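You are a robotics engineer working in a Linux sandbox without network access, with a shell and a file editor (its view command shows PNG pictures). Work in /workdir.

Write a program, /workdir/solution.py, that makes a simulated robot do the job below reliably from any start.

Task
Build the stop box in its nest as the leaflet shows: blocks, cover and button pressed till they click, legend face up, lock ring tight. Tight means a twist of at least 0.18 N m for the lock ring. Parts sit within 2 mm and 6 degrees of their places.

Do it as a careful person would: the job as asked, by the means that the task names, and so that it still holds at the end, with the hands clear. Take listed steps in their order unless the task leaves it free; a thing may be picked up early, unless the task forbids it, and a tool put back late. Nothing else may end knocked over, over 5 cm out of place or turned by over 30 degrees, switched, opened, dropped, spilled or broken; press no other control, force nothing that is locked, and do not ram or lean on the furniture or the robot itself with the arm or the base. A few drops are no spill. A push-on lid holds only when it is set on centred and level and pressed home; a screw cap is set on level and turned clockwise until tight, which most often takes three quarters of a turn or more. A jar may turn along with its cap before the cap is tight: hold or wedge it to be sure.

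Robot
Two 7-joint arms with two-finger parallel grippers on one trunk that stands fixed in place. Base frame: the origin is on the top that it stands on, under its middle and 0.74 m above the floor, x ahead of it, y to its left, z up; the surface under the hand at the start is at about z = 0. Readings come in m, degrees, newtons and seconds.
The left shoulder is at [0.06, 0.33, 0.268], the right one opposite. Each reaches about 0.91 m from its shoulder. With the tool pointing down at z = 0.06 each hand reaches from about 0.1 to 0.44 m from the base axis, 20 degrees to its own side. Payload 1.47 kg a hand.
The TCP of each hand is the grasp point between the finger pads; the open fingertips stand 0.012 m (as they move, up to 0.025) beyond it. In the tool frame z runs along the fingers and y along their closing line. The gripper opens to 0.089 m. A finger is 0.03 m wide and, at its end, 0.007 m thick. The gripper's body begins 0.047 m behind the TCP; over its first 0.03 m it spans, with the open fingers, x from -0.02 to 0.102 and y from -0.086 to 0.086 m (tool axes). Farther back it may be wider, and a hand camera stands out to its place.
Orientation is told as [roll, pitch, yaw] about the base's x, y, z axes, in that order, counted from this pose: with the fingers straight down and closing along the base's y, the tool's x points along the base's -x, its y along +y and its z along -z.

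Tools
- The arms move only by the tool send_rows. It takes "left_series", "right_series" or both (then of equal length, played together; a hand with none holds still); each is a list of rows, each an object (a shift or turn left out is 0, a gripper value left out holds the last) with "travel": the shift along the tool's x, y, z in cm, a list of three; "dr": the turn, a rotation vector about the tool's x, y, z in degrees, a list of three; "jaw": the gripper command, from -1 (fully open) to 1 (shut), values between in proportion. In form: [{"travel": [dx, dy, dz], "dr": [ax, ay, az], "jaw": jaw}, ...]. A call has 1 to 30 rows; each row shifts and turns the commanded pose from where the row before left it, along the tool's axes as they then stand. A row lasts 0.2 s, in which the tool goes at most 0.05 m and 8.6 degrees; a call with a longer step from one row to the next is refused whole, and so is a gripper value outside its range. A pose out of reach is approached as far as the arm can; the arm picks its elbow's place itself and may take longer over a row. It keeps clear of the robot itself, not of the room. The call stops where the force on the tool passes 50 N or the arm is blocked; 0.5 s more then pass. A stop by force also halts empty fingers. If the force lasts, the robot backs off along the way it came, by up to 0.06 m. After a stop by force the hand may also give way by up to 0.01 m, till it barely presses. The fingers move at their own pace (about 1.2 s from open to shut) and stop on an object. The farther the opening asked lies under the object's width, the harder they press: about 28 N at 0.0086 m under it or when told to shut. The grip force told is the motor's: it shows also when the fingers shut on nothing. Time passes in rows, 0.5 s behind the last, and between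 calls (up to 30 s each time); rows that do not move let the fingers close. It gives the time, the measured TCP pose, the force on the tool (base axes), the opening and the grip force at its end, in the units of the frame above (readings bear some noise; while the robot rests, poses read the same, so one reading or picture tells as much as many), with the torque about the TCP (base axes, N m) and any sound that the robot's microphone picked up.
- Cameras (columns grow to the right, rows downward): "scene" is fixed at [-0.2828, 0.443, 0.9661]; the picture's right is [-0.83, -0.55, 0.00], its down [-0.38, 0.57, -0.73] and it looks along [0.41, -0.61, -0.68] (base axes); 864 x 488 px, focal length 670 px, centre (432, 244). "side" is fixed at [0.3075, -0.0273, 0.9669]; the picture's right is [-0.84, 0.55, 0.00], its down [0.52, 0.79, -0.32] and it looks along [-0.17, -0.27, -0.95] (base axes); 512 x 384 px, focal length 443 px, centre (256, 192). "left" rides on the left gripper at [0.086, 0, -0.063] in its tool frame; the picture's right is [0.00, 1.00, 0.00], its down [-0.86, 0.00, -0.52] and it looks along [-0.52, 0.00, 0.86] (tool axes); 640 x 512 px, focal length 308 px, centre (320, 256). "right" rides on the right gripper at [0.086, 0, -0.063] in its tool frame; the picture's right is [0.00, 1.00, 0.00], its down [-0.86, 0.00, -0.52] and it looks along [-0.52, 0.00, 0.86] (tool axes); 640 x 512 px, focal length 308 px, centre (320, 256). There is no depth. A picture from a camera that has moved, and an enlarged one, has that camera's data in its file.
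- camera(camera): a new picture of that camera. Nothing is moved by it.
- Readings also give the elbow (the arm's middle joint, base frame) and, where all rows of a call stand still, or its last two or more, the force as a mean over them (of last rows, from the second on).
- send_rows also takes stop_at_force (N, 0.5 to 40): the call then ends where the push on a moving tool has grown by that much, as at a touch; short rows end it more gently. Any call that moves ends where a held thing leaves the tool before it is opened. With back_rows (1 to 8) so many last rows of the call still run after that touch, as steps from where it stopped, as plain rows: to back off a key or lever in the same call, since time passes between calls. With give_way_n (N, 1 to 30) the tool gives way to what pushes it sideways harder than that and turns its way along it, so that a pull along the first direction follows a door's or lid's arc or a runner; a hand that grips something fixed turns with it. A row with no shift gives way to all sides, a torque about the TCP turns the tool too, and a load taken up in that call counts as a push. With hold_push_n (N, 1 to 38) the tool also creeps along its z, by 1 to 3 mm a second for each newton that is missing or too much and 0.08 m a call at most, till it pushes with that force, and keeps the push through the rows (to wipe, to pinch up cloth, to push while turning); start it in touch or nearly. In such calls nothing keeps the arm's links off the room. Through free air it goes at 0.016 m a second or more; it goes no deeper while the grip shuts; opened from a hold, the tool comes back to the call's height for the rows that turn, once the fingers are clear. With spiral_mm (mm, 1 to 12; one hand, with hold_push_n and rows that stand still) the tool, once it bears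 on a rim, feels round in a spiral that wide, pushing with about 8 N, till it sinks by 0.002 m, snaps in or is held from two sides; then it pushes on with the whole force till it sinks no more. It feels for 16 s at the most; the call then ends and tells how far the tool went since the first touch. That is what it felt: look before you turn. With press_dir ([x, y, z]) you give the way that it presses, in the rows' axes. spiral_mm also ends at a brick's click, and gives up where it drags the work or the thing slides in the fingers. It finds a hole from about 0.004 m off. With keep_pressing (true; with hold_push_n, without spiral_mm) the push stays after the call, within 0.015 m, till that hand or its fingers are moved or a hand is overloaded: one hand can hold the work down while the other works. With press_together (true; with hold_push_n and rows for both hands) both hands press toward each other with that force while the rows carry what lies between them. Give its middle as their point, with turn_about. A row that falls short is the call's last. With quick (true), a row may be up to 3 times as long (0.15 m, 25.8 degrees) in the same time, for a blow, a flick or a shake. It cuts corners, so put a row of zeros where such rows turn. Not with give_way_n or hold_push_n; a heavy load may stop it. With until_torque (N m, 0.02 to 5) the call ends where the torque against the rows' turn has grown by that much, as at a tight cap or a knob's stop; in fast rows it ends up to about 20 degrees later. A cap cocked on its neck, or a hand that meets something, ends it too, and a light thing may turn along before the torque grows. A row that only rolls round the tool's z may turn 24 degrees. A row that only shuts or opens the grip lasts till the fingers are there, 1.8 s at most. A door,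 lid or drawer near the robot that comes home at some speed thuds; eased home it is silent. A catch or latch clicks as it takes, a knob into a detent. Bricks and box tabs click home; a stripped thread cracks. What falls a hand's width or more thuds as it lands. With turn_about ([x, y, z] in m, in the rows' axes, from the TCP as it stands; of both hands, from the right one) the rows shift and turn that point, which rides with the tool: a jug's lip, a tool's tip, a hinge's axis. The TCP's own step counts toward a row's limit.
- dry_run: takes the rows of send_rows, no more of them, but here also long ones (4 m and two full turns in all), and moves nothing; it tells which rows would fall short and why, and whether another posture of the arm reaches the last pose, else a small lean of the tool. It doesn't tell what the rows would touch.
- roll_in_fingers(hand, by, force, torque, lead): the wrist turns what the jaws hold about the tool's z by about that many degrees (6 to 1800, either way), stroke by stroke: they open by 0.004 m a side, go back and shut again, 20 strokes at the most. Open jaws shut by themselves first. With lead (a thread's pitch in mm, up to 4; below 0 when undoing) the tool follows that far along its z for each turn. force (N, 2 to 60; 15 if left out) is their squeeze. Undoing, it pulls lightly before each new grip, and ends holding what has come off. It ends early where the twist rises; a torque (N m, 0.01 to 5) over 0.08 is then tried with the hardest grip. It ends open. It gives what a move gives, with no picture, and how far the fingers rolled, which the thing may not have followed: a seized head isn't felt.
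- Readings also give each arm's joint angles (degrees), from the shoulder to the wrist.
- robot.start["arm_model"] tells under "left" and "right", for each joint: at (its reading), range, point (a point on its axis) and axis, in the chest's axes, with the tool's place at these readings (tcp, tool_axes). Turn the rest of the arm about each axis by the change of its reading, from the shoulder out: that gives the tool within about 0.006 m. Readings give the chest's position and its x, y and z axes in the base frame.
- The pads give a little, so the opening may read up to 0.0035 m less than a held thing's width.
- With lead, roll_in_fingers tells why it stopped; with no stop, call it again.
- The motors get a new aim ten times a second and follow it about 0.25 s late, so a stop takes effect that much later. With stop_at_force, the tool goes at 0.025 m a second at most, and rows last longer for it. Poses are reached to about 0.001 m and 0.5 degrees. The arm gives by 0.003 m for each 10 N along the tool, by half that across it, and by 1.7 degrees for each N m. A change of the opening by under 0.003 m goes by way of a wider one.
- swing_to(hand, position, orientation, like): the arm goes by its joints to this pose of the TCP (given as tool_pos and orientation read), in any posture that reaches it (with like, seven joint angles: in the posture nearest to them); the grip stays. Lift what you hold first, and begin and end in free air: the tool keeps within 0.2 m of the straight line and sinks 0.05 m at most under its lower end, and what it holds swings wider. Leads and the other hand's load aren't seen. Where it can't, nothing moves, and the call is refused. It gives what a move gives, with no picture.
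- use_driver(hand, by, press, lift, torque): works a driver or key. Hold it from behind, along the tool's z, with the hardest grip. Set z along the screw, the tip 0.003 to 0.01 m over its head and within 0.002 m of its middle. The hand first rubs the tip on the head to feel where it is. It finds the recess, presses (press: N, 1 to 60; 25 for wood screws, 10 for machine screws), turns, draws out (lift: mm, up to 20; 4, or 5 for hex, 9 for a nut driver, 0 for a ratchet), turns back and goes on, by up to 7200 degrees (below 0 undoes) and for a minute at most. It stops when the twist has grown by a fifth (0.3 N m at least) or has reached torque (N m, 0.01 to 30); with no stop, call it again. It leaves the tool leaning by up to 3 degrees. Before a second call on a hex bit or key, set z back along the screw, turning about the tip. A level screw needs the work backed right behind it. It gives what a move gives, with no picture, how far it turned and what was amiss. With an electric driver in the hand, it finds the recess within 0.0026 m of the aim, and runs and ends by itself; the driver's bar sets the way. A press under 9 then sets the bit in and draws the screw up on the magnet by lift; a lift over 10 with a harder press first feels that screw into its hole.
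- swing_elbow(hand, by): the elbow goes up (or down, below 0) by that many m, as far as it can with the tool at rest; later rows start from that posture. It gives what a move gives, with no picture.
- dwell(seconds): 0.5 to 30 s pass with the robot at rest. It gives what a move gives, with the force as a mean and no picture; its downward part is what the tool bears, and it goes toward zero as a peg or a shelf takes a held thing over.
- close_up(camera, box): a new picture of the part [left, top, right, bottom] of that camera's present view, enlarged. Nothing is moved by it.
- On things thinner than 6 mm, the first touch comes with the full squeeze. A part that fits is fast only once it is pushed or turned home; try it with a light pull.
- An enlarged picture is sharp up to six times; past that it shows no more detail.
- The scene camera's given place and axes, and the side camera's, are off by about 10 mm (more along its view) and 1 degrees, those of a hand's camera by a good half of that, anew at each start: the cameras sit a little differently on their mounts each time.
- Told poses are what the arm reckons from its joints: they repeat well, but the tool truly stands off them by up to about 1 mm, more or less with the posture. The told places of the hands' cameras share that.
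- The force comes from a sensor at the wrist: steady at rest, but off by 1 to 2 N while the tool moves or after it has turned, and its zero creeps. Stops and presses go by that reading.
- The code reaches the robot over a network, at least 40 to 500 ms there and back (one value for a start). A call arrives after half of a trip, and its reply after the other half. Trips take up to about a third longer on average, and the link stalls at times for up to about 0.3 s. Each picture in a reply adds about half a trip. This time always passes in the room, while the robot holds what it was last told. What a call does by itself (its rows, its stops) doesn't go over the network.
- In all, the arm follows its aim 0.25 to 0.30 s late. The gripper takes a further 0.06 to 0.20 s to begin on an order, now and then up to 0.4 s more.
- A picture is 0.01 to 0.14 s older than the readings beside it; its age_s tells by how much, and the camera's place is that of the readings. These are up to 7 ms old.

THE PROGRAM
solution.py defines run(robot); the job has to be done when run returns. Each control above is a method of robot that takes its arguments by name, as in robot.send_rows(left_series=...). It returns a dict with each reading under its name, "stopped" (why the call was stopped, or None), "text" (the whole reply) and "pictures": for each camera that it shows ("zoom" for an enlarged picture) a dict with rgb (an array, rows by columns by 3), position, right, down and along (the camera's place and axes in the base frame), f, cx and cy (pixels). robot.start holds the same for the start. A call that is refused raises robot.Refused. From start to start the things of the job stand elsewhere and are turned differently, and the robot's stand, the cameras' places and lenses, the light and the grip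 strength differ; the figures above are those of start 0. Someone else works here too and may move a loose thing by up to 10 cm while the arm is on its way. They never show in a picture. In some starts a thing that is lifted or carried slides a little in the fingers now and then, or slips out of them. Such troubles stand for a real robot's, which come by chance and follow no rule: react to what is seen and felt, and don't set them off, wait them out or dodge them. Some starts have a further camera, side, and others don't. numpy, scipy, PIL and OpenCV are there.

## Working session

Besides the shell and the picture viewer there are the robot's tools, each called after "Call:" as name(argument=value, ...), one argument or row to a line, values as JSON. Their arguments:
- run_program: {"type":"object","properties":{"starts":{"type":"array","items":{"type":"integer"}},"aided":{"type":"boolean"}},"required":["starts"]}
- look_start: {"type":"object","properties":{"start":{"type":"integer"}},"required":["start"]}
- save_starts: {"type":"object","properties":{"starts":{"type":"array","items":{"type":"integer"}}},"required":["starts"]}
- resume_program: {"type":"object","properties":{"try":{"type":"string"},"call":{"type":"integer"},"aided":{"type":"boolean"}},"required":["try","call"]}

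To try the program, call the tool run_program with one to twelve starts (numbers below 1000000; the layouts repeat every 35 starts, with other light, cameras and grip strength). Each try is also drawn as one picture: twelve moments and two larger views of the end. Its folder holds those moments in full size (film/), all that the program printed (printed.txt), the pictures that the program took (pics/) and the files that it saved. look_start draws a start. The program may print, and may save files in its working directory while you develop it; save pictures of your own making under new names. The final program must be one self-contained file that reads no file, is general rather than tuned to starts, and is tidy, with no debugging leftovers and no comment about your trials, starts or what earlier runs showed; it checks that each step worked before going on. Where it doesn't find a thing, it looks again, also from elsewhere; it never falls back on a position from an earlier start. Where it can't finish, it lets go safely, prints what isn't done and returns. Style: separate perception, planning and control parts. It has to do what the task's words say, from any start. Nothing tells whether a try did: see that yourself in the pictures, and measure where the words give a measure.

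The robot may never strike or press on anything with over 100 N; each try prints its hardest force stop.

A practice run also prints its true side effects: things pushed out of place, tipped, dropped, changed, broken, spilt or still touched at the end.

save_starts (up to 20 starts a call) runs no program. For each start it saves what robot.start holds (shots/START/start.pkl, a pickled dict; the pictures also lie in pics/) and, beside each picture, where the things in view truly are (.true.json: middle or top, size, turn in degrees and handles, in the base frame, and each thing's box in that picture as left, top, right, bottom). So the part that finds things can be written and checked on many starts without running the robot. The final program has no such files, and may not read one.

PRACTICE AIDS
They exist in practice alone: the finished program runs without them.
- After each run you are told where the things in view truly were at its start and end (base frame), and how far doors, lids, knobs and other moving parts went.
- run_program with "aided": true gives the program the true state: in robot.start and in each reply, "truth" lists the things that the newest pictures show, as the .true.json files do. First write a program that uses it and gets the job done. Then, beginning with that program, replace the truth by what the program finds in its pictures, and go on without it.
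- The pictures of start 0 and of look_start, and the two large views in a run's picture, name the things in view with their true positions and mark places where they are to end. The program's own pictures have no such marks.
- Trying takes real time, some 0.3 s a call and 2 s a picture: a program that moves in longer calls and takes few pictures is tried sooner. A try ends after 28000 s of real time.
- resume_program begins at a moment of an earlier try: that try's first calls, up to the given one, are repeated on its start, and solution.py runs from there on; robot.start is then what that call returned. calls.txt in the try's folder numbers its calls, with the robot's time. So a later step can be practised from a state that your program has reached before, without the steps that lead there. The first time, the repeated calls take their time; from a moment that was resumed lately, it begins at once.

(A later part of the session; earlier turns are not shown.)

```bash
cd /workdir; cat runs/035_start73/log.txt | cut -c1-250 | head -40; echo ------; grep -n "GRASP\|NO ROUTE\|refused\|fall short\|^STEP" runs/035_start81/log.txt | cut -c1-260 | tail -30; echo -----; grep -n "GRASP\|NO ROUTE\|refused\|fall short\|^STEP" runs/035_start97/log.txt | cut -c1-260 | tail -30; cat dev/lg.sh; cat dev/log.py
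```

```text
    1.3 r send_ 3 [ 418.8 -330.8  379.7  180. ] F [-0.1 -0.2 -0.2] tz 0.0 gap 88.9 0.1 J [-33  41 113 158]
    2.4 l send_ 2 [ 384.9   71.6  379.9 -179.9] F [-0.1 -0.1 -0.5] tz -0.01 gap 88.9 0.2 J [ -11   -1  104 -141]
    6.1 l swing 0 [289.5 523.2 379.3  40. ] F [-0.3  1.1  0.1] tz 0.0 gap 88.9 0.0 J [-33  -1 122   1]
NO ROUTE [ 419.4 -330.3  380.   180. ] [ 380. -480.  380.  -25.]
NO ROUTE [ 419.4 -330.3  380.   180. ] [ 380. -480.  380.  -25.]
NO ROUTE [ 419.4 -330.3  380.   180. ] [ 300. -400.  380.  -10.]
NO ROUTE [ 419.4 -330.3  380.   180. ] [ 300. -400.  380.  -10.]
NO ROUTE [ 419.4 -330.3  380.   180. ] [ 360. -230.  380.   -0.]
NO ROUTE [ 419.4 -330.3  380.   180. ] [ 360. -230.  380.   -0.]
NO ROUTE [ 419.4 -330.3  380.   180. ] [ 250. -150.  380.   45.]
NO ROUTE [ 419.4 -330.3  380.   180. ] [ 250. -150.  380.   45.]
NO ROUTE [ 419.4 -330.3  380.   180. ] [400. -50. 380.  35.]
NO ROUTE [ 419.4 -330.3  380.   180. ] [400. -50. 380.  35.]
NO ROUTE [ 419.4 -330.3  380.   180. ] [340.  60. 380.  20.]
NO ROUTE [ 419.4 -330.3  380.   180. ] [340.  60. 380.  20.]
Traceback (most recent call last):
  File "solution.py", line 2214, in run
    try: _run(robot)
         ~~~~^^^^^^^
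  File "solution.py", line 2177, in run
    assembly = Assembly(hands, hands.survey([KINDS[name] for name in left_to_do]))
                               ~~~~~~~~~~~~^^^^^^^^^^^^^^^^^^^^^^^^^^^^^^^^^^^^^^
  File "solution.py", line 1693, in survey
    camera.learn_colours(views)
    ~~~~~~~~~~~~~~~~~~~~^^^^^^^
  File "solution.py", line 310, in learn_colours
    bright, pale, warm = tints(np.vstack([view.smooth[::2, ::2].reshape(-1, 3) for view in views]))
                               ~~~~~~~~~^^^^^^^^^^^^^^^^^^^^^^^^^^^^^^^^^^^^^^^^^^^^^^^^^^^^^^^^^^
ValueError: need at least one array to concatenate

real time 5
------
155:refused 1 [ 164.46 -348.88  150.     96.  ] [ -55.    -39.34   -2.99  167.99   17.12   92.57 -158.32]
157:refused 0 [ 164.46 -348.88  150.     96.  ] [ -55.    -39.34   -2.99  167.99   17.12   92.57 -158.32]
159:refused 2 [ 164.46 -348.88  260.     96.  ] [ -60.07  -47.42   -0.    153.76   18.44  114.92 -154.59]
160:refused 1 [ 167.12 -350.88  260.77   96.31] [ -59.55  -47.32    0.    153.38   18.57  114.4  -154.3 ]
161:refused 0 [ 168.55 -351.83  261.25   96.45] [ -59.32  -47.27    0.    153.19   18.67  114.15 -154.16]
162:GRASP red block right [ 163.46 -339.43    0.      6.  ] lean 0 tool [ 164.35 -339.34   46.72    6.  ] tilt 31 34 50 False cost 22
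166:right hand would fall short: row 1 (row 1: the arm would meet the robot's body; short by 0.005 m and 0.0 degrees; no clear posture reaches the last pose from here; it does with the tool turned by [13.0, 1.0, -8.0] degrees about the base axes)
169:right hand would fall short: row 1 (row 1: the arm would meet the robot's body; short by 0.004 m and 0.0 degrees; no clear posture reaches the last pose from here; it does with the tool turned by [13.0, 1.0, -8.0] degrees about the base axes)
170:GRASP red block right [ 163.46 -339.43    0.      6.  ] lean 0 tool [ 162.79 -333.02   40.42   96.  ] tilt 45 12 28 False cost 24
173:refused 2 [ 162.79 -333.02  150.     96.  ] [ -50.98  -44.04   -5.55  170.55   17.18   93.52 -154.84]
175:refused 1 [ 162.79 -333.02  150.     96.  ] [ -50.98  -44.04   -5.55  170.55   17.18   93.52 -154.84]
177:refused 0 [ 162.79 -333.02  150.     96.  ] [ -50.98  -44.04   -5.55  170.55   17.18   93.52 -154.84]
179:refused 2 [ 162.79 -333.02  260.     96.  ] [ -58.67  -51.21    0.    155.66   19.72  116.26 -152.48]
180:refused 1 [ 161.28 -342.59  260.81   78.75] [ -51.83  -48.02   -0.    152.97   16.26  114.59 -135.62]
181:refused 0 [ 162.37 -347.99  261.01   72.13] [ -48.39  -46.44    0.    151.66   14.55  113.63 -127.1 ]
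182:GRASP red block left [ 163.46 -339.43    0.      6.  ] lean 0 tool [ 167.93 -338.96   36.77    6.  ] tilt 15 34 50 False cost 25
185:refused 2 [ 167.93 -338.96  150.      6.  ] [75.9  49.87  0.   56.86 15.32 75.93 77.82]
187:refused 1 [ 167.93 -338.96  150.      6.  ] [75.9  49.87  0.   56.86 15.32 75.93 77.82]
189:refused 0 [ 167.93 -338.96  150.      6.  ] [75.9  49.87  0.   56.86 15.32 75.93 77.82]
190:NO ROUTE [ 440.93 -146.45  256.11   13.4 ] [ 167.93 -338.96   91.77    6.  ]
191:GRASP red block right [ 163.46 -339.43    0.      6.  ] lean 0 tool [ 152.06 -340.63   37.81    6.  ] tilt 31 34 50 False cost 31
195:refused 2 [ 152.06 -340.63  150.      6.  ] [  3.43 -48.09  -2.74 167.74  -4.01  91.3   -2.82]
197:refused 1 [ 152.06 -340.63  150.      6.  ] [  3.43 -48.09  -2.74 167.74  -4.01  91.3   -2.82]
199:refused 0 [ 152.06 -340.63  150.      6.  ] [  3.43 -48.09  -2.74 167.74  -4.01  91.3   -2.82]
202:right hand would fall short: row 1 (row 1: the arm would meet the robot's body; short by 0.133 m and 0.0 degrees; no clear posture reaches the last pose from here)
203:GRASP red block left [ 163.46 -339.43    0.      6.  ] lean 0 tool [ 176.39 -338.07   29.36    6.  ] tilt 0 34 50 False cost 31
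205:refused 2 [ 176.39 -338.07  150.      6.  ] [80.12 47.7   0.   59.9   0.   72.4  86.13]
207:refused 1 [ 176.39 -338.07  150.      6.  ] [80.12 47.7   0.   59.9   0.   72.4  86.13]
209:refused 0 [ 176.39 -338.07  150.      6.  ] [80.12 47.7   0.   59.9   0.   72.4  86.13]
212:left hand would fall short: row 1 (row 1: the arm would meet the other arm; short by 0.148 m and 0.0 degrees; no clear posture reaches the last pose from here; it does with the tool turned by [-23.0, 19.0, 0.0] degrees about the base axes)
-----
45:refused 0 [ -10.69  169.79  150.   -174.  ] [  80.66   20.59    0.    110.2    46.04   71.31 -129.58]
47:GRASP red block right [-19.77 168.83  -0.     6.  ] lean 0 tool [ -12.48  169.6    45.71 -174.  ] tilt 45 34 50 False cost 17
48:refused 2 [ -12.48  169.6   150.   -174.  ] [  80.86   20.51    0.    110.33   46.15   71.17 -129.5 ]
49:refused 1 [ 38.23 137.59 167.44 144.65] [ 76.11  12.11   0.   116.99  40.23  70.17 -96.24]
52:refused 1 [ -12.48  169.6   150.   -174.  ] [  80.86   20.51    0.    110.33   46.15   71.17 -129.5 ]
53:refused 0 [ 13.5  154.54 159.07 163.6 ] [  78.42   16.36    0.    113.68   43.37   70.69 -112.99]
55:GRASP red block right [-19.77 168.83  -0.     6.  ] lean 0 tool [   0.82  171.     41.85 -174.  ] tilt 30 34 50 False cost 17
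56:refused 2 [   0.82  171.    150.   -174.  ] [  85.12   15.8    -0.    112.79   33.72   62.2  -119.8 ]
57:refused 1 [ 20.55 154.04 163.05 165.43] [  80.56   13.45    0.    114.72   36.95   66.71 -107.7 ]
59:refused 0 [ 20.55 154.04 163.05 165.43] [  80.56   13.45    0.    114.72   36.95   66.71 -107.7 ]
61:GRASP red block right [-19.77 168.83  -0.     6.  ] lean 0 tool [ -26.55  168.12   40.05 -174.  ] tilt 45 34 50 False cost 19
62:refused 2 [ -26.55  168.12  150.   -174.  ] [  82.5    19.89   -0.    111.33   47.03   70.01 -128.9 ]
63:refused 1 [  1.53 157.84 161.75 169.27] [  80.32   16.05   -0.    113.36   42.85   69.73 -115.16]
64:refused 0 [ 15.55 152.19 167.29 161.77] [  79.25   14.13   -0.    114.38   40.71   69.55 -108.27]
66:GRASP red block right [-19.77 168.83  -0.     6.  ] lean 0 tool [  -8.15  170.05   26.21 -174.  ] tilt 62 34 50 False cost 19
67:refused 2 [  -8.15  170.05  150.   -174.  ] [  74.78   28.78   -0.    105.54   55.81   84.29 -137.91]
68:refused 1 [  8.3  155.62 158.89 165.97] [  76.41   20.5    -0.    110.45   47.31   77.03 -119.65]
69:refused 0 [ 18.4  150.08 165.09 159.86] [  77.27   16.35   -0.    112.92   42.98   73.3  -110.48]
71:GRASP red block right [-19.77 168.83  -0.     6.  ] lean 0 tool [  -5.33  170.35   42.44 -174.  ] tilt 62 34 50 False cost 22
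72:refused 2 [  -5.33  170.35  150.   -174.  ] [  74.47   28.96    0.    105.25   55.6    84.54 -137.94]
73:refused 1 [  9.7  155.8  158.91 165.95] [  76.25   20.58    0.    110.31   47.21   77.16 -119.67]
74:refused 0 [ 19.1  150.18 165.11 159.85] [  77.19   16.39   -0.    112.85   42.93   73.36 -110.49]
76:GRASP red block right [-19.77 168.83  -0.     6.  ] lean 0 tool [   4.78  171.41   34.78 -174.  ] tilt 45 34 50 False cost 24
77:refused 2 [   4.78  171.41  150.   -174.  ] [  78.89   21.36    0.    108.96   45.09   72.6  -130.22]
78:refused 1 [ 16.99 158.83 161.91 169.1 ] [  78.5    16.78   -0.    112.17   41.9    71.09 -115.78]
79:refused 0 [ 23.14 152.39 167.44 161.6 ] [  78.34   14.49   -0.    113.79   40.24   70.28 -108.54]
81:GRASP red block right [-19.77 168.83  -0.     6.  ] lean 0 tool [ -20.42  168.76   41.17 -174.  ] tilt 62 34 50 False cost 24
82:refused 2 [ -20.42  168.76  150.   -174.  ] [  76.13   28.06   -0.    106.73   56.75   83.23 -137.77]
83:refused 1 [  2.18 154.89 158.81 166.08] [  77.09   20.14   -0.    111.05   47.77   76.5  -119.57]
84:refused 0 [ 15.34 149.71 165.02 159.93] [  77.61   16.17   -0.    113.22   43.2    73.03 -110.44]
#!/bin/bash
# lg.sh run [pattern-from] [lines]: condensed log
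f=/workdir/runs/$1/log.txt
grep -v "option\|  marks\|^thing\|^view\|^settle" $f | sed 's/stopped in row \([0-9]*\) ([a-z]* hand): \(.\{22\}\).*/STOP \2/; s/  */ /g; s/ r send_/ /; s/ tz [-0-9.]*//' | awk -v p="$2" -v n="${3:-60}" '($0 ~ p || on){on=1; if(c++<n) print}' | cut -c1-170


import pickle, time, traceback
np.set_printoptions(precision=2, suppress=True, linewidth=200)
LOG = open("log.txt", "w"); VIEWS = []; T0 = time.time()
def vec(T): return np.r_[T[:3, 3], heading(T)]
def note(*words): print(*words, file=LOG, flush=True)
def log_call(arm, control, arguments, reply):
    if control in ("camera", "close_up"): return
    extra = [l[:110] for l in reply["text"].split("\n") if l.startswith(("heard", "stopped"))]
    rows = arguments.get(arm.side + "_series", [])
    note("   ", reply["t"], arm.side[0], control[:5], len(rows), vec(arm.pose), "F", np.array(arm.reading("contact_force")), "tz", arm.twist,
         "gap %.1f" % arm.gap, arm.reading("grip_force"), "J", np.round(arm.reading("joint angles")).astype(int)[[1, 2, 3, 6]], *extra)
def log_view(arm, picture, tool):
    note("view", len(VIEWS))
    VIEWS.append(dict(f=picture["f"], cx=picture["cx"], cy=picture["cy"], tool=tool, gap=arm.gap, side=arm.side, mount=arm.camera.mount,
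                      tint=(arm.camera.table_tint, arm.camera.contrast), truth=arm.readings.get("truth")))
    pickle.dump(VIEWS, open("views.pkl", "wb"))
def log_things(hands):
    for t in hands.planner.loose: note("thing", t.kind.name, vec(t.pose), round(getattr(t, "score", 0), 2))
def log_truth(hands, kind, pose):
    key = {"red block": "red contact", "green block": "green contact", "cover": "box cover", "ring": "lock ring"}.get(kind.name, kind.name)
    c = moved(pose, kind.solid.middle); VIEWS[-1].setdefault("items", []).append((kind.name, pose)); pickle.dump(VIEWS, open("views.pkl", "wb"))
    ts = [t for t in hands.arm.readings.get("truth") or [] if key in t["name"]]
    if ts:
        t = min(ts, key=lambda t: np.linalg.norm(np.multiply(t["centre"], 1000) - c))
        note("truth", kind.name, "err", c - np.multiply(t["centre"], 1000), "yaw %.1f" % wrap(heading(pose) - t["yaw"], kind.period or 360), "tilt", t["tilt"], "lean %.1f" % lean(pose), t["foot_top_z"])
_run = run
def run(robot):
    try: _run(robot)
    except Exception: note(traceback.format_exc()); raise
    finally: note("real time %.0f" % (time.time() - T0))
def log_aim(hands, view, held, box):
    kind = hands.load.kind; log_truth(hands, kind, view.tool @ held)
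    truth = hands.arm.readings.get("truth") or []
    key = {"red block": "red contact", "green block": "green contact", "cover": "box cover", "ring": "lock ring"}.get(kind.name, kind.name)
    c = moved(view.tool @ held, kind.solid.middle); R = view.tool[:3, :3].T
    ts = [np.multiply(t["centre"], 1000) for t in truth if key in t["name"]]
    bs = [np.multiply(t["centre"], 1000) for t in truth if "box base" in t["name"]]
    if ts and bs:
        e = c - min(ts, key=lambda t: np.linalg.norm(t - c)); b = box[:3, 3] - bs[0]
        note("AIMERR", kind.name, "part", R @ e, "box", (R @ b)[:2], "rel", (R @ (b - e))[:2])
```

```bash
cd /workdir; ls -d runs/*start{27,62,11,46}; for r in runs/*start{27,62}; do echo $r; grep "GRASP red\|^STEP red\|^STEP green" $r/log.txt | cut -c1-200 | head -12; done; for r in runs/03[0-4]*start{11,46}; do echo $r; grep "GRASP red\|^STEP red\|^STEP green\|refused\|fall short" $r/log.txt | cut -c1-200 | head -22; done
```

```text
runs/021_start27
runs/022_start11
runs/027_start27
runs/030_start11
runs/033_start46
runs/033_start62
runs/034_start46
runs/021_start27
runs/027_start27
STEP red block
GRASP red block right [341.46 -61.81   0.    30.  ] tilt 0 34 True
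STEP green block
STEP red block
GRASP red block left [-20.75 168.72   0.    -6.  ] tilt 15 12 False
GRASP red block right [ 192.   32.    0. -160.] tilt 0 34 True
runs/033_start62
STEP red block
GRASP red block right [342.53 -62.78   0.    30.  ] lean 0 tool [ 336.47  -66.28   54.36 -150.  ] tilt 0 34 49 True cost 1
STEP green block
STEP red block
GRASP red block right [-13.37 168.15   0.    18.  ] lean 0 tool [  -4.69  170.97   29.12 -162.  ] tilt 45 34 50 False cost 17
GRASP red block right [-13.37 168.15   0.    18.  ] lean 0 tool [  -6.4   170.41   45.71 -162.  ] tilt 45 34 50 False cost 20
GRASP red block right [-13.37 168.15   0.    18.  ] lean 0 tool [ -19.85  166.04   40.05 -162.  ] tilt 45 34 50 False cost 22
GRASP red block left [-13.37 168.15   0.    18.  ] lean 0 tool [-14.67 172.14  31.36 108.  ] tilt 15 12 28 False cost 28
GRASP red block right [-19.2  169.15  -0.   -11.67] lean 0 tool [-10.26 167.3   29.12 168.33] tilt 45 34 50 False cost 14
GRASP red block right [207.64  16.21   0.   -79.97] lean 0 tool [206.42  23.1   54.36 100.03] tilt 0 34 49 True cost -16
runs/030_start11
STEP red block
GRASP red block right [ 164.52 -339.29    0.      6.  ] lean 0 tool [ 164.01 -339.34   46.73    6.  ] tilt 28 34 50 False cost 14
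right hand would fall short: row 1 (row 1: the arm would meet the robot's body; short by 0.005 m and 0.0 degrees; no clear posture reaches the last pose from here; it does with the tool turned by [13.
GRASP red block right [ 164.52 -339.29    0.      6.  ] lean 0 tool [ 166.54 -358.58   39.4    96.  ] tilt 45 12 28 False cost 15
right hand would fall short: row 1 (row 1: the arm would meet the robot's body; short by 0.013 m and 0.0 degrees; no clear posture reaches the last pose from here)
GRASP red block right [ 164.52 -339.29    0.      6.  ] lean 0 tool [ 164.88 -342.72   50.32   96.  ] tilt 45 12 28 False cost 21
refused it found no way there; nothing moved
GRASP red block right [ 164.52 -339.29    0.      6.  ] lean 0 tool [ 164.95 -343.43   34.06   96.  ] tilt 45 12 28 False cost 21
refused it found no way there; nothing moved
GRASP red block right [ 164.52 -339.29    0.      6.  ] lean 0 tool [ 168.32 -375.45   29.5    96.  ] tilt 45 12 28 False cost 25
refused it found no way there; nothing moved
refused it found no way there; nothing moved
refused it found no way there; nothing moved
refused it found no way there; nothing moved
refused it found no way there; nothing moved
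GRASP red block right [223.93  -1.26   0.   -10.2 ] lean 0 tool [230.82  -2.5   54.36 -10.2 ] tilt 0 34 49 True cost -15
STEP green block
STEP red block
GRASP red block right [ 236.76 -252.3     0.    141.  ] lean 0 tool [ 248.72 -237.53   29.88   51.  ] tilt 0 12 28 False cost 2
GRASP red block right [191.9  -80.06   0.   149.9 ] lean 0 tool [197.96 -83.58  54.36 -30.1 ] tilt 0 34 49 True cost -15
runs/033_start46
STEP red block
GRASP red block right [ 164.62 -339.49    0.      6.  ] lean 0 tool [ 166.65 -358.78   39.4    96.  ] tilt 45 12 28 False cost 15
right hand would fall short: row 1 (row 1: the arm would meet the robot's body; short by 0.013 m and 0.0 degrees; no clear posture reaches the last pose from here)
GRASP red block right [ 164.62 -339.49    0.      6.  ] lean 0 tool [ 164.98 -342.93   50.32   96.  ] tilt 45 12 28 False cost 21
refused 2 [ 164.98 -342.93  150.     96.  ] [ -53.32  -40.83   -3.82  168.82   17.39   92.76 -156.96]
refused 1 [ 166.29 -350.96  150.     96.  ] [ -55.36  -38.44   -2.49  167.48   17.44   92.28 -158.63]
refused 0 [ 166.29 -350.96  150.     96.  ] [ -55.36  -38.44   -2.49  167.48   17.44   92.28 -158.63]
GRASP red block right [ 164.62 -339.49    0.      6.  ] lean 0 tool [ 165.06 -343.63   34.06   96.  ] tilt 45 12 28 False cost 21
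refused 2 [ 165.06 -343.63  150.     96.  ] [ -53.5   -40.62   -3.71  168.71   17.38   92.72 -157.11]
refused 1 [ 166.14 -349.38  150.     95.95] [ -54.88  -38.85   -2.72  167.72   17.44   92.35 -158.23]
refused 0 [ 166.14 -349.38  150.     95.95] [ -54.88  -38.85   -2.72  167.72   17.44   92.35 -158.23]
GRASP red block right [ 164.62 -339.49    0.      6.  ] lean 0 tool [ 165.5  -339.4    46.72    6.  ] tilt 31 34 50 False cost 22
right hand would fall short: row 1 (row 1: the arm would meet the robot's body; short by 0.005 m and 0.0 degrees; no clear posture reaches the last pose from here; it does with the tool turned by [13.
GRASP red block right [ 164.62 -339.49    0.      6.  ] lean 0 tool [ 168.42 -375.66   29.5    96.  ] tilt 45 12 28 False cost 25
refused 2 [ 298.14 -478.79  200.    -80.  ] [  5.36 -51.92  -5.91 170.91 -55.63  66.12 107.94]
GRASP red block right [ 303.38 -512.14    0.   -169.87] lean 0 tool [ 310.27 -510.91   54.36   10.13] tilt 0 34 49 True cost -16
STEP green block
STEP red block
GRASP red block right [ 236.04 -252.62    0.    138.  ] lean 0 tool [ 248.75 -238.5    29.88   48.  ] tilt 0 12 28 False cost 2
GRASP red block right [192.48 -79.99   0.   149.9 ] lean 0 tool [198.54 -83.5   54.36 -30.1 ] tilt 0 34 49 True cost -15
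runs/034_start46
STEP red block
GRASP red block right [ 163.93 -339.13    0.      9.  ] lean 0 tool [ 166.97 -358.29   39.4    99.  ] tilt 45 12 28 False cost 15
right hand would fall short: row 1 (row 1: the arm would meet the robot's body; short by 0.013 m and 0.0 degrees; no clear posture reaches the last pose from here)
GRASP red block right [ 163.93 -339.13    0.      9.  ] lean 0 tool [ 164.47 -342.54   50.32   99.  ] tilt 45 12 28 False cost 21
refused 2 [ 164.47 -342.54  150.     99.  ] [ -51.89  -39.67   -3.15  168.15   17.03   92.71 -158.2 ]
refused 1 [ 165.88 -350.26  150.04   98.93] [ -53.88  -37.47   -1.87  166.87   17.04   92.28 -159.71]
refused 0 [ 166.53 -354.16  150.     98.9 ] [ -54.89  -36.38   -1.23  166.23   17.03   92.07 -160.44]
GRASP red block right [ 163.93 -339.13    0.      9.  ] lean 0 tool [ 164.58 -343.24   34.06   99.  ] tilt 45 12 28 False cost 22
refused 2 [ 164.58 -343.24  150.     99.  ] [ -52.06  -39.47   -3.04  168.03   17.03   92.67 -158.34]
refused 1 [ 165.93 -350.61  150.03   98.93] [ -53.97  -37.37   -1.81  166.81   17.04   92.26 -159.78]
refused 0 [ 165.93 -350.61  150.03   98.93] [ -53.97  -37.37   -1.81  166.81   17.04   92.26 -159.78]
GRASP red block right [ 163.93 -339.13    0.      9.  ] lean 0 tool [ 164.81 -338.99   46.72    9.  ] tilt 31 34 50 False cost 22
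right hand would fall short: row 1 (row 1: the arm would meet the robot's body; short by 0.006 m and 0.0 degrees; no clear posture reaches the last pose from here; it does with the tool turned by [13.
GRASP red block right [ 163.93 -339.13    0.      9.  ] lean 0 tool [ 169.62 -375.05   29.5    99.  ] tilt 45 12 28 False cost 25
refused 2 [ 299.33 -389.14  150.    -80.  ] [ 27.54 -36.51  -4.02 169.02 -49.15  70.73 131.55]
GRASP red block right [ 303.97 -511.75    0.   -170.01] lean 0 tool [ 310.86 -510.54   54.36    9.99] tilt 0 34 49 True cost -16
STEP green block
STEP red block
GRASP red block right [ 236.3  -252.62    0.    138.  ] lean 0 tool [ 249.02 -238.5    29.88   48.  ] tilt 0 12 28 False cost 2
GRASP red block right [192.61 -80.26   0.   150.1 ] lean 0 tool [198.67 -83.75  54.36 -29.9 ] tilt 0 34 49 True cost -15grep: runs/021_start27/log.txt: No such file or directory
```

```bash
cd /workdir; sed -n 135,215p runs/035_start81/log.txt | grep -v "^view" | cut -c1-230; echo; dev/lg.sh 035_start86 "^STEP ring" 130
```

```text
    152.9 r send_ 1 [ 333.1 -372.   149.9  -90.1] F [-0.1 -0.9 -0.4] tz -0.01 gap 28.1 0.0 J [-34   2 161  80]
    158.5 r swing 0 [ 166.8 -364.3  149.9   96.2] F [-0.4 -0.4 -0.1] tz -0.05 gap 28.1 0.1 J [ -35   -4  166 -160]
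right hand would fall short: row 1 (row 1: the arm would meet the robot's body; short by 0.015 m and 0.0 degrees; no clear posture reaches the last pose from here)
    161.2 r send_ 5 [ 167.1 -364.6  260.    96.2] F [-0.1  0.  -0.6] tz -0.02 gap 28.1 0.0 J [ -50  -27  153 -135]
refused 2 [ 166.08 -364.35  260.     96.  ] [ -61.32  -43.81    0.    151.81   17.33  113.7  -156.39]
refused 1 [ 164.52 -364.98  262.29   95.98] [ -61.36  -45.31   -0.    151.73   16.95  113.85 -156.13]
refused 0 [ 163.77 -365.4   263.56   96.15] [ -61.56  -46.03   -0.    151.68   16.82  113.97 -156.25]
GRASP red block right [ 163.46 -339.43    0.      6.  ] lean 0 tool [ 164.27 -347.09   46.08   96.  ] tilt 45 12 28 False cost 20
refused 2 [ 164.27 -347.09  150.     96.  ] [ -54.55  -39.85   -3.28  168.28   17.13   92.67 -157.96]
    164.8 r swing 0 [ 174.7 -356.6  206.7   96.4] F [-0.4  0.  -0.2] tz -0.04 gap 28.1 0.2 J [ -43   -4  160 -154]
refused 1 [ 164.27 -347.09  150.     96.  ] [ -54.55  -39.85   -3.28  168.28   17.13   92.67 -157.96]
    166.1 r swing 0 [ 171.6 -353.4  177.7   96.1] F [-0.3  0.3 -0.3] tz -0.02 gap 28.1 0.0 J [ -41   -4  164 -155]
refused 0 [ 164.27 -347.09  150.     96.  ] [ -54.55  -39.85   -3.28  168.28   17.13   92.67 -157.96]
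    168.2 r send_ 4 [ 170.5 -353.   260.5   96.1] F [-0.6 -0.5 -0.7] tz -0.07 gap 28.1 0.0 J [ -49  -17  154 -140]
refused 2 [ 164.27 -347.09  260.     96.  ] [ -59.92  -47.84    0.    153.98   18.58  115.07 -154.36]
refused 1 [ 166.59 -350.22  261.13   96.26] [ -59.44  -47.75    0.    153.44   18.51  114.5  -154.1 ]
refused 0 [ 167.9  -351.78  261.78   96.38] [ -59.24  -47.7    -0.    153.18   18.52  114.22 -153.98]
GRASP red block right [ 163.46 -339.43    0.      6.  ] lean 0 tool [ 164.46 -348.88   29.5    96.  ] tilt 45 12 28 False cost 21
refused 2 [ 164.46 -348.88  150.     96.  ] [ -55.    -39.34   -2.99  167.99   17.12   92.57 -158.32]
    171.9 r swing 0 [ 175.7 -353.4  204.9   96.1] F [-0.1 -0.5 -0.3] tz -0.02 gap 28.1 0.0 J [ -43   -4  160 -153]
refused 1 [ 164.46 -348.88  150.     96.  ] [ -55.    -39.34   -2.99  167.99   17.12   92.57 -158.32]
    173.1 r swing 0 [ 172.2 -352.6  177.    96.3] F [-0.2 -0.6 -0.4] tz -0.04 gap 28.1 0.2 J [ -41   -5  164 -155]
refused 0 [ 164.46 -348.88  150.     96.  ] [ -55.    -39.34   -2.99  167.99   17.12   92.57 -158.32]
    175.2 r send_ 4 [ 171.8 -352.5  260.1   96.3] F [ 0.1 -0.3  0.2] tz 0.0 gap 28.1 0.2 J [ -49  -17  154 -140]
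refused 2 [ 164.46 -348.88  260.     96.  ] [ -60.07  -47.42   -0.    153.76   18.44  114.92 -154.59]
refused 1 [ 167.12 -350.88  260.77   96.31] [ -59.55  -47.32    0.    153.38   18.57  114.4  -154.3 ]
refused 0 [ 168.55 -351.83  261.25   96.45] [ -59.32  -47.27    0.    153.19   18.67  114.15 -154.16]
GRASP red block right [ 163.46 -339.43    0.      6.  ] lean 0 tool [ 164.35 -339.34   46.72    6.  ] tilt 31 34 50 False cost 22
    179.7 r send_ 1 [ 171.7 -352.7  260.1   96.3] F [-0.2  0.  -0.1] tz -0.02 gap 49.9 0.0 J [ -48  -17  154 -141]
    183.2 r swing 0 [ 247.7 -375.1  150.     5.9] F [-0.4 -0.2  0. ] tz -0.01 gap 49.9 0.0 J [-22   0 152  -9]
    184.5 r swing 0 [ 164.2 -339.5  149.9    5.8] F [-0.1 -0.2  0.1] tz -0.01 gap 49.9 0.1 J [-45  -1 166  -4]
right hand would fall short: row 1 (row 1: the arm would meet the robot's body; short by 0.005 m and 0.0 degrees; no clear posture reaches the last pose from here; it does with the tool turned by [13.0, 1.0, -8.0] degrees about th
    186.4 r send_ 5 [ 164.7 -339.5  260.3    5.9] F [-0.6 -0.6 -0.3] tz -0.04 gap 49.9 0.0 J [-49   0 150  -4]
    187.3 r swing 0 [ 164.7 -339.5  260.4    5.9] F [-0.5 -0.3 -0.1] tz -0.01 gap 49.9 0.1 J [-49   0 150  -4]
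right hand would fall short: row 1 (row 1: the arm would meet the robot's body; short by 0.004 m and 0.0 degrees; no clear posture reaches the last pose from here; it does with the tool turned by [13.0, 1.0, -8.0] degrees about th
GRASP red block right [ 163.46 -339.43    0.      6.  ] lean 0 tool [ 162.79 -333.02   40.42   96.  ] tilt 45 12 28 False cost 24
    191.0 r send_ 1 [ 164.7 -339.5  260.3    5.9] F [-0.2 -0.5 -0.1] tz -0.03 gap 28.1 0.1 J [-49   0 150  -4]
    193.1 r swing 0 [ 246.2 -375.1  260.5    5.9] F [-0.4 -0.1  0.1] tz 0.01 gap 28.1 0.0 J [-30   0 139 -11]
refused 2 [ 162.79 -333.02  150.     96.  ] [ -50.98  -44.04   -5.55  170.55   17.18   93.52 -154.84]
    195.8 r swing 0 [ 181.  -370.4  199.1   51.3] F [-0.5  0.  -0.2] tz -0.03 gap 28.1 0.0 J [-37  -2 155 -83]
refused 1 [ 162.79 -333.02  150.     96.  ] [ -50.98  -44.04   -5.55  170.55   17.18   93.52 -154.84]
    197.6 r swing 0 [ 164.8 -353.9  173.1   66.6] F [-0.1  0.3 -0.4] tz 0.0 gap 28.1 0.0 J [ -40   -1  162 -121]
refused 0 [ 162.79 -333.02  150.     96.  ] [ -50.98  -44.04   -5.55  170.55   17.18   93.52 -154.84]
    200.4 r send_ 4 [ 165.5 -353.4  260.1   66.5] F [ 0.  -0.3 -0.3] tz -0.02 gap 28.1 0.0 J [ -45   -8  151 -112]
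refused 2 [ 162.79 -333.02  260.     96.  ] [ -58.67  -51.21    0.    155.66   19.72  116.26 -152.48]
refused 1 [ 161.28 -342.59  260.81   78.75] [ -51.83  -48.02   -0.    152.97   16.26  114.59 -135.62]
refused 0 [ 162.37 -347.99  261.01   72.13] [ -48.39  -46.44    0.    151.66   14.55  113.63 -127.1 ]
GRASP red block left [ 163.46 -339.43    0.      6.  ] lean 0 tool [ 167.93 -338.96   36.77    6.  ] tilt 15 34 50 False cost 25
    206.2 r swing 0 [ 290.4 -522.8  379.4  -39.9] F [-0.6 -0.8 -0.6] tz 0.0 gap 28.1 0.1 J [-33  -1 122   0]
    208.5 l send_ 1 [290.2 522.9 380.3  40. ] F [-0.4 -0.1 -0.5] tz 0.02 gap 49.9 0.1 J [-33  -1 122   1]
refused 2 [ 167.93 -338.96  150.      6.  ] [75.9  49.87  0.   56.86 15.32 75.93 77.82]
    210.8 l swing 0 [540.  138.2 333.6  21.8] F [-0.6 -0.5 -0.4] tz 0.03 gap 49.9 0.1 J [ 9  1 89 40]
refused 1 [ 167.93 -338.96  150.      6.  ] [75.9  49.87  0.   56.86 15.32 75.93 77.82]
    212.5 l swing 0 [ 440.9 -146.8  255.8   13.6] F [ 0.  -0.5 -0.5] tz 0.01 gap 49.9 0.0 J [30  1 72 59]
refused 0 [ 167.93 -338.96  150.      6.  ] [75.9  49.87  0.   56.86 15.32 75.93 77.82]
NO ROUTE [ 440.93 -146.45  256.11   13.4 ] [ 167.93 -338.96   91.77    6.  ]
GRASP red block right [ 163.46 -339.43    0.      6.  ] lean 0 tool [ 152.06 -340.63   37.81    6.  ] tilt 31 34 50 False cost 31
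    218.6 l swing 0 [ 353.1 -126.3  255.8   13.5] F [-0.2  0.1 -0.3] tz 0.03 gap 49.9 0.0 J [14  3 96 63]
    222.0 l swing 0 [290.  522.9 379.6  39.9] F [-0.9 -0.2 -0.3] tz 0.02 gap 49.9 0.1 J [-33  -1 122   0]
    223.3 r send_ 1 [ 289.7 -523.2  379.5  -39.8] F [-0.3 -0.3  0.1] tz 0.0 gap 49.9 0.0 J [-33  -1 122   0]
refused 2 [ 152.06 -340.63  150.      6.  ] [  3.43 -48.09  -2.74 167.74  -4.01  91.3   -2.82]
    224.9 r swing 0 [ 252.6 -406.3  256.8  -17.4] F [-0.2 -0.3 -0.1] tz -0.02 gap 49.9 0.1 J [-41   0 145  -2]
refused 1 [ 152.06 -340.63  150.      6.  ] [  3.43 -48.09  -2.74 167.74  -4.01  91.3   -2.82]
    226.3 r swing 0 [ 208.  -365.2  200.5   -6.1] F [-0.5 -0.8 -0.7] tz -0.05 gap 49.9 0.1 J [-44   0 156  -3]
refused 0 [ 152.06 -340.63  150.      6.  ] [  3.43 -48.09  -2.74 167.74  -4.01  91.3   -2.82]
    227.8 r send_ 3 [ 208.  -365.2  260.1   -6.2] F [-0.2 -0.1  0.1] tz -0.01 gap 49.9 0.1 J [-46   0 147  -4]
    228.9 r swing 0 [ 152.7 -340.7  260.1    6. ] F [ 0.  -0.3  0. ] tz -0.02 gap 49.9 0.0 J [-52   0 151  -5]
right hand would fall short: row 1 (row 1: the arm would meet the robot's body; short by 0.133 m and 0.0 degrees; no clear posture reaches the last pose from here)
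GRASP red block left [ 163.46 -339.43    0.      6.  ] lean 0 tool [ 176.39 -338.07   29.36    6.  ] tilt 0 34 50 False cost 31
    233.6 r swing 0 [ 290.3 -523.6  380.   -40.3] F [-0.3 -0.5 -0.3] tz 0.0 gap 49.9 0.1 J [-33  -1 122   1]
refused 2 [ 176.39 -338.07  150.      6.  ] [80.12 47.7   0.   59.9   0.   72.4  86.13]
    237.4 l swing 0 [543.8 152.9 333.6  23. ] F [-0.6 -0.4  0. ] tz 0.02 gap 49.9 0.2 J [ 7  7 91 44]
refused 1 [ 176.39 -338.07  150.      6.  ] [80.12 47.7   0.   59.9   0.   72.4  86.13]
    239.1 l swing 0 [ 452.5 -135.1  257.1   14.8] F [-0.9 -0.2 -0.3] tz 0.02 gap 49.9 0.0 J [27 -1 76 64]
refused 0 [ 176.39 -338.07  150.      6.  ] [80.12 47.7   0.   59.9   0.   72.4  86.13]
    241.2 l send_ 1 [ 452.8 -136.3  260.2   14.8] F [-0.9 -0.3 -0.2] tz 0.02 gap 49.9 0.0 J [28  0 75 64]
    243.8 l swing 0 [ 177.3 -337.9  260.4    6.2] F [-0.8 -0.3  0. ] tz 0.03 gap 49.9 0.0 J [56  1 28 86]
left hand would fall short: row 1 (row 1: the arm would meet the other arm; short by 0.148 m and 0.0 degrees; no clear posture reaches the last pose from here; it does with the tool turned by [-23.0, 19.0, 0.0] degrees about the b
    245.7 l send_ 1 [ 176.7 -338.5  260.3    6.2] F [-0.4 -0.6  0.1] tz 0.02 gap 49.9 0.2 J [56  1 27 87]
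real time 261

STEP ring
GRASP ring right [ 340.1 -206.11 0. 0. ] lean 0 tool [ 340.1 -206.11 26.44 -75. ] tilt 0 32.8 47.8 True cost -15
 292.4  1 [ 282.4 -115.2 150.4 44.8] F [-0.2 0.2 -0.3] gap 69.6 0.1 J [-26 1 155 -1]
 293.6  1 [ 282.5 -115.3 150.5 44.8] F [ 0. -0.3 -0.2] gap 47.6 0.1 J [-26 1 155 -1]
 296.4 r swing 0 [ 340. -205.9 149.5 -75. ] F [ 0.2 -0.1 -0.2] gap 47.6 0.0 J [-26 -1 156 99]
 297.7  3 [ 340.3 -205.8 81.1 -74.9] F [ 0.2 -0.2 -0.3] gap 47.6 0.1 J [-16 0 161 98]
fit ring [-0.21 0.39 0. -0. 0. -0. ] 0.95
truth ring err [-0.1 -0.72 0. ] yaw -45.0 tilt 0 lean 0.0 [0.0, 0.01]
 299.7 r dwell 0 [ 340.4 -205.7 81.4 -74.9] F [ 0. 0.3 -0.2] gap 47.6 0.0 J [-16 0 161 99]
 300.5  1 [ 341. -206.6 81.2 -74.9] F [-0.1 0.2 0. ] gap 47.6 0.0 J [-16 0 161 98]
 303.5  11 [ 340.9 -206.4 26.3 -74.9] F [ 0.1 -0.2 -0.1] gap 47.6 0.1 J [ -4 0 162 98]
 304.9  1 [ 340.8 -206.5 26.1 -74.9] F [-0.1 -0.1 -0.2] gap 32.8 25.3 J [ -4 0 162 98]
 306.1  3 [ 340.7 -206.4 31.2 -74.9] F [ 0.1 0.3 -0.1] gap 32.8 25.8 J [ -5 0 162 98]
 307.5  4 [ 340.7 -206.3 81.8 -74.9] F [-0.2 0. -0.1] gap 32.8 25.3 J [-16 1 161 98]
 308.8  3 [ 340.1 -206.5 150.6 -74.8] F [-0.1 0. -0.1] gap 32.8 25.7 J [-27 -1 156 99]
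 311.1 r swing 0 [ 296.6 -131.7 150.5 19.4] F [-0.1 -0.2 -0.1] gap 22.8 0.0 J [-26 0 155 21] heard: thud stopped (right hand): the held thing left the tool; the commanded
 312.5  1 [ 296.8 -131.8 150.5 19.3] F [0. 0.1 0.2] gap 0.0 22.7 J [-26 0 155 21]
 313.9  1 [ 296.8 -131.8 150.5 19.3] F [-0.2 0. 0.1] gap 36.8 0.0 J [-26 0 155 21]
SLIPPED ring
MISHAP the ring slipped out of the fingers
LEAD ring [ 281.86 -114.67 79. ]
 315.8  1 [ 296.8 -131.8 150.5 19.3] F [-0.3 0. -0.3] gap 88.8 0.0 J [-26 0 155 21]
 319.0 r swing 0 [ 282.6 -101.5 167.9 -89.7] F [-0.1 0. 0. ] gap 88.8 0.1 J [-21 3 147 141]
 322.4 r swing 0 [ 271.3 -120.9 168.5 30. ] F [ 0. -0.1 0. ] gap 88.8 0.0 J [-38 1 162 17]
 326.1 r swing 0 [ 293.3 -120.6 168.4 150.2] F [0.1 0.4 0.1] gap 88.8 0.0 J [ -24 -1 150 -118]
locate ring 0.77 flat 0.18 [ 281.04 -114.85 54.94] lean 67.5 0.0
 331.8 r swing 0 [ 257.9 -127.6 276.6 30.1] F [ 0.1 0.1 -0.1] gap 88.8 0.2 J [-46 1 149 17]
 334.2 r swing 0 [210. 10.3 387.3 120.1] F [-0.3 0. 0. ] gap 88.8 0.2 J [ -5 4 97 -45]
LEAD ring [ 321.72 -196.69 19. ]
 338.9 r swing 0 [ 322. -183.7 149.4 -90. ] F [-0.1 0.1 0. ] gap 88.8 0.1 J [-24 0 153 128]
 340.0  2 [ 322.1 -183.6 108.6 -89.9] F [-0.2 -0.1 0.6] gap 88.8 0.0 J [-18 0 157 129]
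 341.2  2 [ 321.3 -183.3 150.7 -89.9] F [-0.1 0.2 0.3] gap 88.8 0.1 J [-24 1 153 128]
 344.6 r swing 0 [ 311. -202.2 150.1 30.1] F [-0.4 0.1 0.2] gap 88.8 0.1 J [-40 -1 167 -3]
 345.7  2 [ 311.1 -202.5 107.9 30. ] F [-0.1 0.3 0.1] gap 88.8 0.0 J [-33 -1 170 -3]
 346.9  2 [ 310.7 -202.8 150. 30.1] F [-0.1 0.2 0. ] gap 88.8 0.0 J [-40 -1 167 -3]
 350.2 r swing 0 [ 332.5 -202.5 149.8 150.2] F [0.1 0.3 0.1] gap 88.8 0.1 J [ -23 -1 152 -133]
 351.3  2 [ 332.6 -202.3 108.2 150.1] F [0.5 0.3 0.6] gap 88.8 0.0 J [ -18 -1 156 -134]
locate ring 1.61 flat 1.59 [ 328.04 -201.44 4.71] lean 0.5 0.0
truth ring err [-0.97 -0.42 -0. ] yaw 147.2 tilt 180 lean 0.0 [0.0, 0.01]
GRASP ring right [ 328.03 -201.42 -0. 74.19] lean 0 tool [ 328.03 -201.42 26.44 -75.81] tilt 0 32.8 47.8 True cost -8
 355.5  7 [ 332.5 -202.6 260.3 150.2] F [0.1 0.5 0. ] gap 88.8 0.0 J [ -30 -1 139 -131]
 357.2  1 [ 332.5 -202.5 260.1 150.2] F [0.2 0.4 0.3] gap 48.4 0.0 J [ -30 -1 139 -131]
 362.5 r swing 0 [ 328.2 -201. 259.7 -75.8] F [-0.2 0.3 0. ] gap 48.4 0.0 J [-36 0 143 101]
 364.8  8 [ 327.9 -201.2 81.7 -75.8] F [-0.1 0.2 0.4] gap 48.4 0.0 J [-18 2 162 100]
fit ring [-0.19 -0.12 0. -0. 0. -0. ] 0.96
truth ring err [-0.16 -0.54 -0. ] yaw 147.2 tilt 180 lean 0.0 [0.0, 0.01]
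 366.9 r dwell 0 [ 328.2 -201. 81.6 -75.8] F [0.3 0.3 0.1] gap 48.4 0.0 J [-18 2 162 100]
 367.7  1 [ 329.2 -201.3 81.7 -75.8] F [0. 0.3 0.2] gap 48.4 0.1 J [-18 2 162 100]
 370.5  11 [ 329.1 -201.2 26.6 -75.8] F [ 0.3 0.1 -0.2] gap 48.4 0.0 J [ -5 3 164 101]
 371.9  1 [ 329.1 -201.3 26.6 -75.8] F [0.1 0.1 0.3] gap 32.8 24.3 J [ -5 3 164 101]
 373.1  3 [ 328.8 -201.4 31.4 -75.8] F [ 0. 0. -0.1] gap 32.8 24.3 J [ -6 3 164 101]
 374.5  4 [ 328.5 -200.7 81.3 -75.8] F [-0.1 0.1 -0.3] gap 32.8 23.6 J [-18 0 162 101]
 375.8  3 [ 328.7 -201.4 149.9 -75.8] F [ 0.2 0.1 -0.1] gap 32.8 23.5 J [-28 1 157 101]
 378.6 r swing 0 [ 282.2 -113.7 150.2 44.9] F [-0.1 -0.1 -0.1] gap 32.8 24.1 J [-26 1 155 -1]
 379.5  1 [ 281.1 -114.5 139.4 44.8] F [0.3 0.1 0.1] gap 32.8 24.3 J [-25 1 156 -1]
 380.7  3 [ 281.9 -114.2 124.7 44.8] F [-0.4 -0.1 0. ] gap 32.8 23.7 J [-23 1 158 -1]
fit ring [ 0.08 -0.91 0.1 -0.05 -0.05 -0. ] 0.88
box [-0.28 0.21 -0. ] yaw -0.1 [0.95]
truth ring err [-1.53 0.66 0. ] yaw 147.8 tilt 180 lean 0.1 [0.098, 0.108]
AIMERR ring part [-0.62 -1.55 -0. ] box [-0.91 -0.82] rel [-0.29 0.73]
 382.6 r dwell 0 [ 281.9 -114.2 124.8 44.8] F [ 0. -0.3 -0.1] gap 32.8 24.1 J [-23 1 158 -1]
 383.4  1 [ 282.3 -115.6 124.6 44.8] F [-0.4 -0.3 0. ] gap 32.8 24.0 J [-23 1 158 -1]
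 386.8  14 [ 283. -115. 101. 44.8] F [ 0.2 -0.1 0. ] gap 32.8 23.8 J [-19 1 159 -1] STOP the force on the tool 
insert [0 0] short by 0.3
 388.4  1 [ 283. -115. 101. 44.8] F [ 0. 0.2 -0.1] gap 44.0 0.1 J [-19 1 159 -1]
 389.6  3 [ 282.1 -115.6 136. 44.8] F [ 0.3 -0.2 0.3] gap 44.0 0.0 J [-24 1 157 -1]
truth ring err [-2.14 -0.67 3. ] yaw -137.1 tilt 165 lean 0.0 [0.066, 0.086]
fit ring [-0.96 -1.07 -4.29 -0. 0. -0. ] 0.62
 390.5  1 [ 282.4 -115.6 150.7 44.8] F [0.4 0.3 0.2] gap 44.0 0.1 J [-26 1 156 -1]
 391.9  1 [ 282.5 -115.5 150.8 44.8] F [ 0.3 0.1 -0.1] gap 68.8 0.0 J [-26 1 155 -1]
 392.8 r swing 0 [ 281.7 -114. 150.4 44.3] F [ 0.1 0.4 -0.2] gap 68.8 0.0 J [-26 1 155 -1]
 393.7  1 [ 282. -114. 144.6 44.3] F [0.2 0. 0.1] gap 68.8 0.2 J [-25 1 156 -1]
fit legend [-1.1 -1.08 -2.49 -0. 0. -0. ] 0.93
lettering 0.2816118597984314 -88.07498353983524
 394.8  1 [ 281.6 -114.2 150.9 44.3] F [ 0.2 0. -0.1] gap 68.8 0.1 J [-26 1 155 -1]
 396.0  1 [ 281.9 -114. 149.7 44.3] F [0.2 0.2 0. ] gap 44.0 0.0 J [-26 1 156 -1]
 398.9 r swing 0 [ 282.1 -114. 149.9 152.3] F [0.5 0.7 0. ] gap 44.0 0.0 J [ -26 -1 155 -108]
 399.8  1 [ 281.4 -114.2 125.5 152.2] F [0.5 0.2 0.1] gap 44.0 0.1 J [ -22 -1 157 -108]
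 401.4  5 [ 281.9 -114.3 100. 152.2] F [-0.1 0.2 -0.1] gap 44.0 0.0 J [ -18 -1 159 -108]
 402.6  1 [ 281.7 -114.5 101.4 152.2] F [-0.9 -1.7 1.5] gap 29.2 1.4 J [ -19 -1 159 -108]
 405.4  9 [ 282.5 -114. 99.9 -64. ] F [-0.7 0. 1.9] gap 29.2 1.0 J [-22 36 158 93]
 406.6  1 [ 282.3 -114.3 99.7 -64. ] F [-0.2 0. -0.3] gap 44.0 0.1 J [-22 36 159 93]
 409.1  9 [ 282. -114. 99.7 152.3] F [0. 0.2 0.1] gap 44.0 0.1 J [ -19 -1 159 -108]
 409.9  1 [ 282.1 -114.1 99.6 152. ] F [-0.1 0. 0.2] gap 44.0 0.0 J [ -18 -1 159 -107]
 411.3  1 [ 282.2 -114. 99.9 152. ] F [0.3 0.1 0.7] gap 29.2 0.0 J [ -18 -1 159 -107]
 414.9  9 [ 282. -114.5 99.2 -64.2] F [-2.2 -0.6 2.6] gap 29.6 1.3 J [-22 36 158 94]
 416.1  1 [ 282.3 -114.3 98.4 -63.7] F [-0.5 -0.2 0. ] gap 43.6 0.0 J [-22 36 158 93]
 418.5  9 [ 282.6 -114.2 98.8 152.3] F [ 0. 0.1 -0.3] gap 43.6 0.1 J [ -18 -1 159 -107]
 419.3  1 [ 282.6 -114.2 98.8 152. ] F [0.1 0. 0.1] gap 43.6 0.1 J [ -18 -1 159 -107]
 420.8  1 [ 281.6 -115.4 99.1 152. ] F [-0.9 -1.2 0.6] gap 28.8 1.0 J [ -18 -1 159 -107] STOP the held thing left th
 423.6  9 [ 282.5 -114.4 99.5 -64.4] F [2.2 1.2 1.8] gap 29.2 1.6 J [-22 36 159 94]
 424.8  1 [ 281.5 -114.9 98.3 -63.9] F [-0.3 -0.3 0. ] gap 44.0 0.1 J [-22 36 158 94]
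 427.2  9 [ 281.6 -115.2 98.2 152. ] F [-0.1 -0.1 -0.1] gap 44.0 0.1 J [ -18 -1 159 -107]
 428.0  1 [ 281.5 -115.2 98.3 151.8] F [0. 0.1 0.2] gap 44.0 0.0 J [ -18 -1 159 -107]
 429.7  1 [ 281.5 -115.2 98.2 151.7] F [0. 0.1 0.1] gap 31.6 7.1 J [ -18 -1 159 -107]
 432.2  9 [ 282.4 -114.7 97.8 -64.3] F [-0.1 -1.4 3.3] gap 31.6 7.4 J [-22 36 158 95]
 433.4  1 [ 281.7 -115.1 97.5 -64.1] F [-0.4 -0.3 -0.5] gap 44.0 0.1 J [-22 36 159 94]
 435.9  9 [ 281.6 -115.5 97.1 152. ] F [ 0. -0.1 0.2] gap 44.0 0.1 J [ -18 -1 160 -107]
 436.7  1 [ 281.8 -115. 97.6 151.7] F [-0.3 -0.2 -0.2] gap 44.0 0.2 J [ -18 -1 160 -107]
 438.4  1 [ 281.8 -115. 97.5 151.7] F [ 0. -0.1 0. ] gap 32.8 11.1 J [ -18 -1 160 -107]
 440.8  9 [ 282.3 -114.7 97.4 -64.1] F [-0.2 -0.8 3. ] gap 32.8 10.4 J [-21 36 158 94]
 441.8  1 [ 282.1 -115. 96.3 -64.1] F [-0.3 -0.4 0. ] gap 43.6 0.1 J [-21 36 159 94]
 444.2  9 [ 281.6 -114.7 96.2 152.1] F [ 0.1 -0.1 -0.1] gap 43.6 0.0 J [ -18 -1 159 -107]
 445.0  1 [ 281.6 -114.5 96.3 151.8] F [0.1 0.1 0.2] gap 43.6 0.0 J [ -18 -1 159 -107]
 446.8  1 [ 281.5 -114.6 96.2 151.8] F [0. 0.1 0. ] gap 32.8 13.4 J [ -18 -1 159 -107]
 449.6  9 [ 282.1 -114.8 96.1 -64.2] F [ 0.4 -0.9 2.6] gap 32.8 14.5 J [-21 35 159 95]
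 450.6  1 [ 281.6 -115.1 95.5 -64.3] F [-0.5 -0.5 -0.4] gap 44.0 0.1 J [-21 36 159 95]
 453.0  9 [ 281.8 -114.7 95.6 152. ] F [ 0.2 -0.4 -0.2] gap 44.0 0.0 J [ -18 -2 159 -107]
 453.8  1 [ 281.6 -114.6 95.3 152. ] F [ 0.1 -0.2 0.2] gap 44.0 0.1 J [ -18 -1 159 -107]
 455.6  1 [ 282.4 -115. 95.2 152. ] F [ 1. -0.7 0.1] gap 32.8 13.9 J [ -18 -2 159 -107]
 458.0  9 [ 282.2 -115.1 95.1 -64.2] F [ 0.1 0.6 -0.4] gap 32.8 13.5 J [-21 35 159 95]
 459.2  1 [ 282.2 -115.2 95. -64.1] F [ 0. -0.2 -0.3] gap 44.0 0.1 J [-21 35 159 95]
 461.6  9 [ 281.4 -115.2 94.8 152.1] F [ 0.2 0. -0.3] gap 44.0 0.0 J [ -18 -2 159 -107]
 462.4  1 [ 281.5 -115.2 94.8 152. ] F [ 0.2 -0.1 0.1] gap 44.0 0.1 J [ -18 -2 159 -107]
 464.1  1 [ 281.4 -115.2 94.7 151.9] F [ 0.2 0.1 -0.1] gap 32.8 13.7 J [ -18 -2 159 -107]
 466.9  9 [ 282.6 -115.3 94.5 -64.2] F [ 1.7 -1.8 2.3] gap 32.8 13.6 J [-21 35 159 95]
 467.9  1 [ 281.3 -115.1 93.5 -64.3] F [-0.3 -0.3 -0.2] gap 44.0 0.0 J [-21 35 159 95]
 470.3  9 [ 281.5 -115.5 93.8 152.1] F [0. 0.4 0. ] gap 44.0 0.0 J [ -18 -2 160 -107]
 471.1  1 [ 281.4 -115.5 93.7 152. ] F [-0.1 -0.1 -0.3] gap 44.0 0.1 J [ -18 -2 160 -107]
 472.9  1 [ 281.5 -115.3 93.7 152. ] F [ 0.3 0.7 -0.1] gap 32.8 13.6 J [ -18 -2 160 -107]
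 475.3  9 [ 282.3 -114.6 93.5 -64.5] F [-0.1 -1.1 3.1] gap 32.8 13.7 J [-20 35 159 95]
 476.3  1 [ 281.9 -115. 93.1 -64. ] F [-0.2 -0.5 -0.2] gap 44.0 0.2 J [-20 35 159 95]
 478.7  9 [ 281.4 -115.2 92.7 152.1] F [ 0. 0.1 -0.3] gap 44.0 0.0 J [ -17 -1 160 -107]
 479.5  1 [ 281.5 -115. 92.8 151.8] F [0.1 0.3 0.2] gap 44.0 0.0 J [ -17 -1 160 -107]
 481.2  1 [ 281.5 -115. 92.7 151.8] F [0.1 0.1 0.2] gap 32.8 13.9 J [ -17 -1 160 -107]
 483.6  9 [ 282.4 -114.7 92.8 -64.1] F [-0.1 -1.3 2.5] gap 32.8 13.0 J [-20 35 159 95]
 485.1  1 [ 282.3 -114.9 91.8 -64.2] F [-0.3 -0.5 -0.4] gap 44.4 0.1 J [-20 35 159 95]
 487.5  9 [ 281.9 -115.4 92.1 152.2] F [-0.1 -0.1 0. ] gap 44.4 0.0 J [ -17 -1 160 -108]
 488.3  1 [ 282. -115.3 92. 151.9] F [ 0. -0.1 -0.2] gap 44.4 0.0 J [ -17 -1 160 -107]
 489.5  1 [ 282. -115.3 92. 151.9] F [ 0. -0.3 -0.2] gap 32.8 13.2 J [ -17 -1 160 -107]
```

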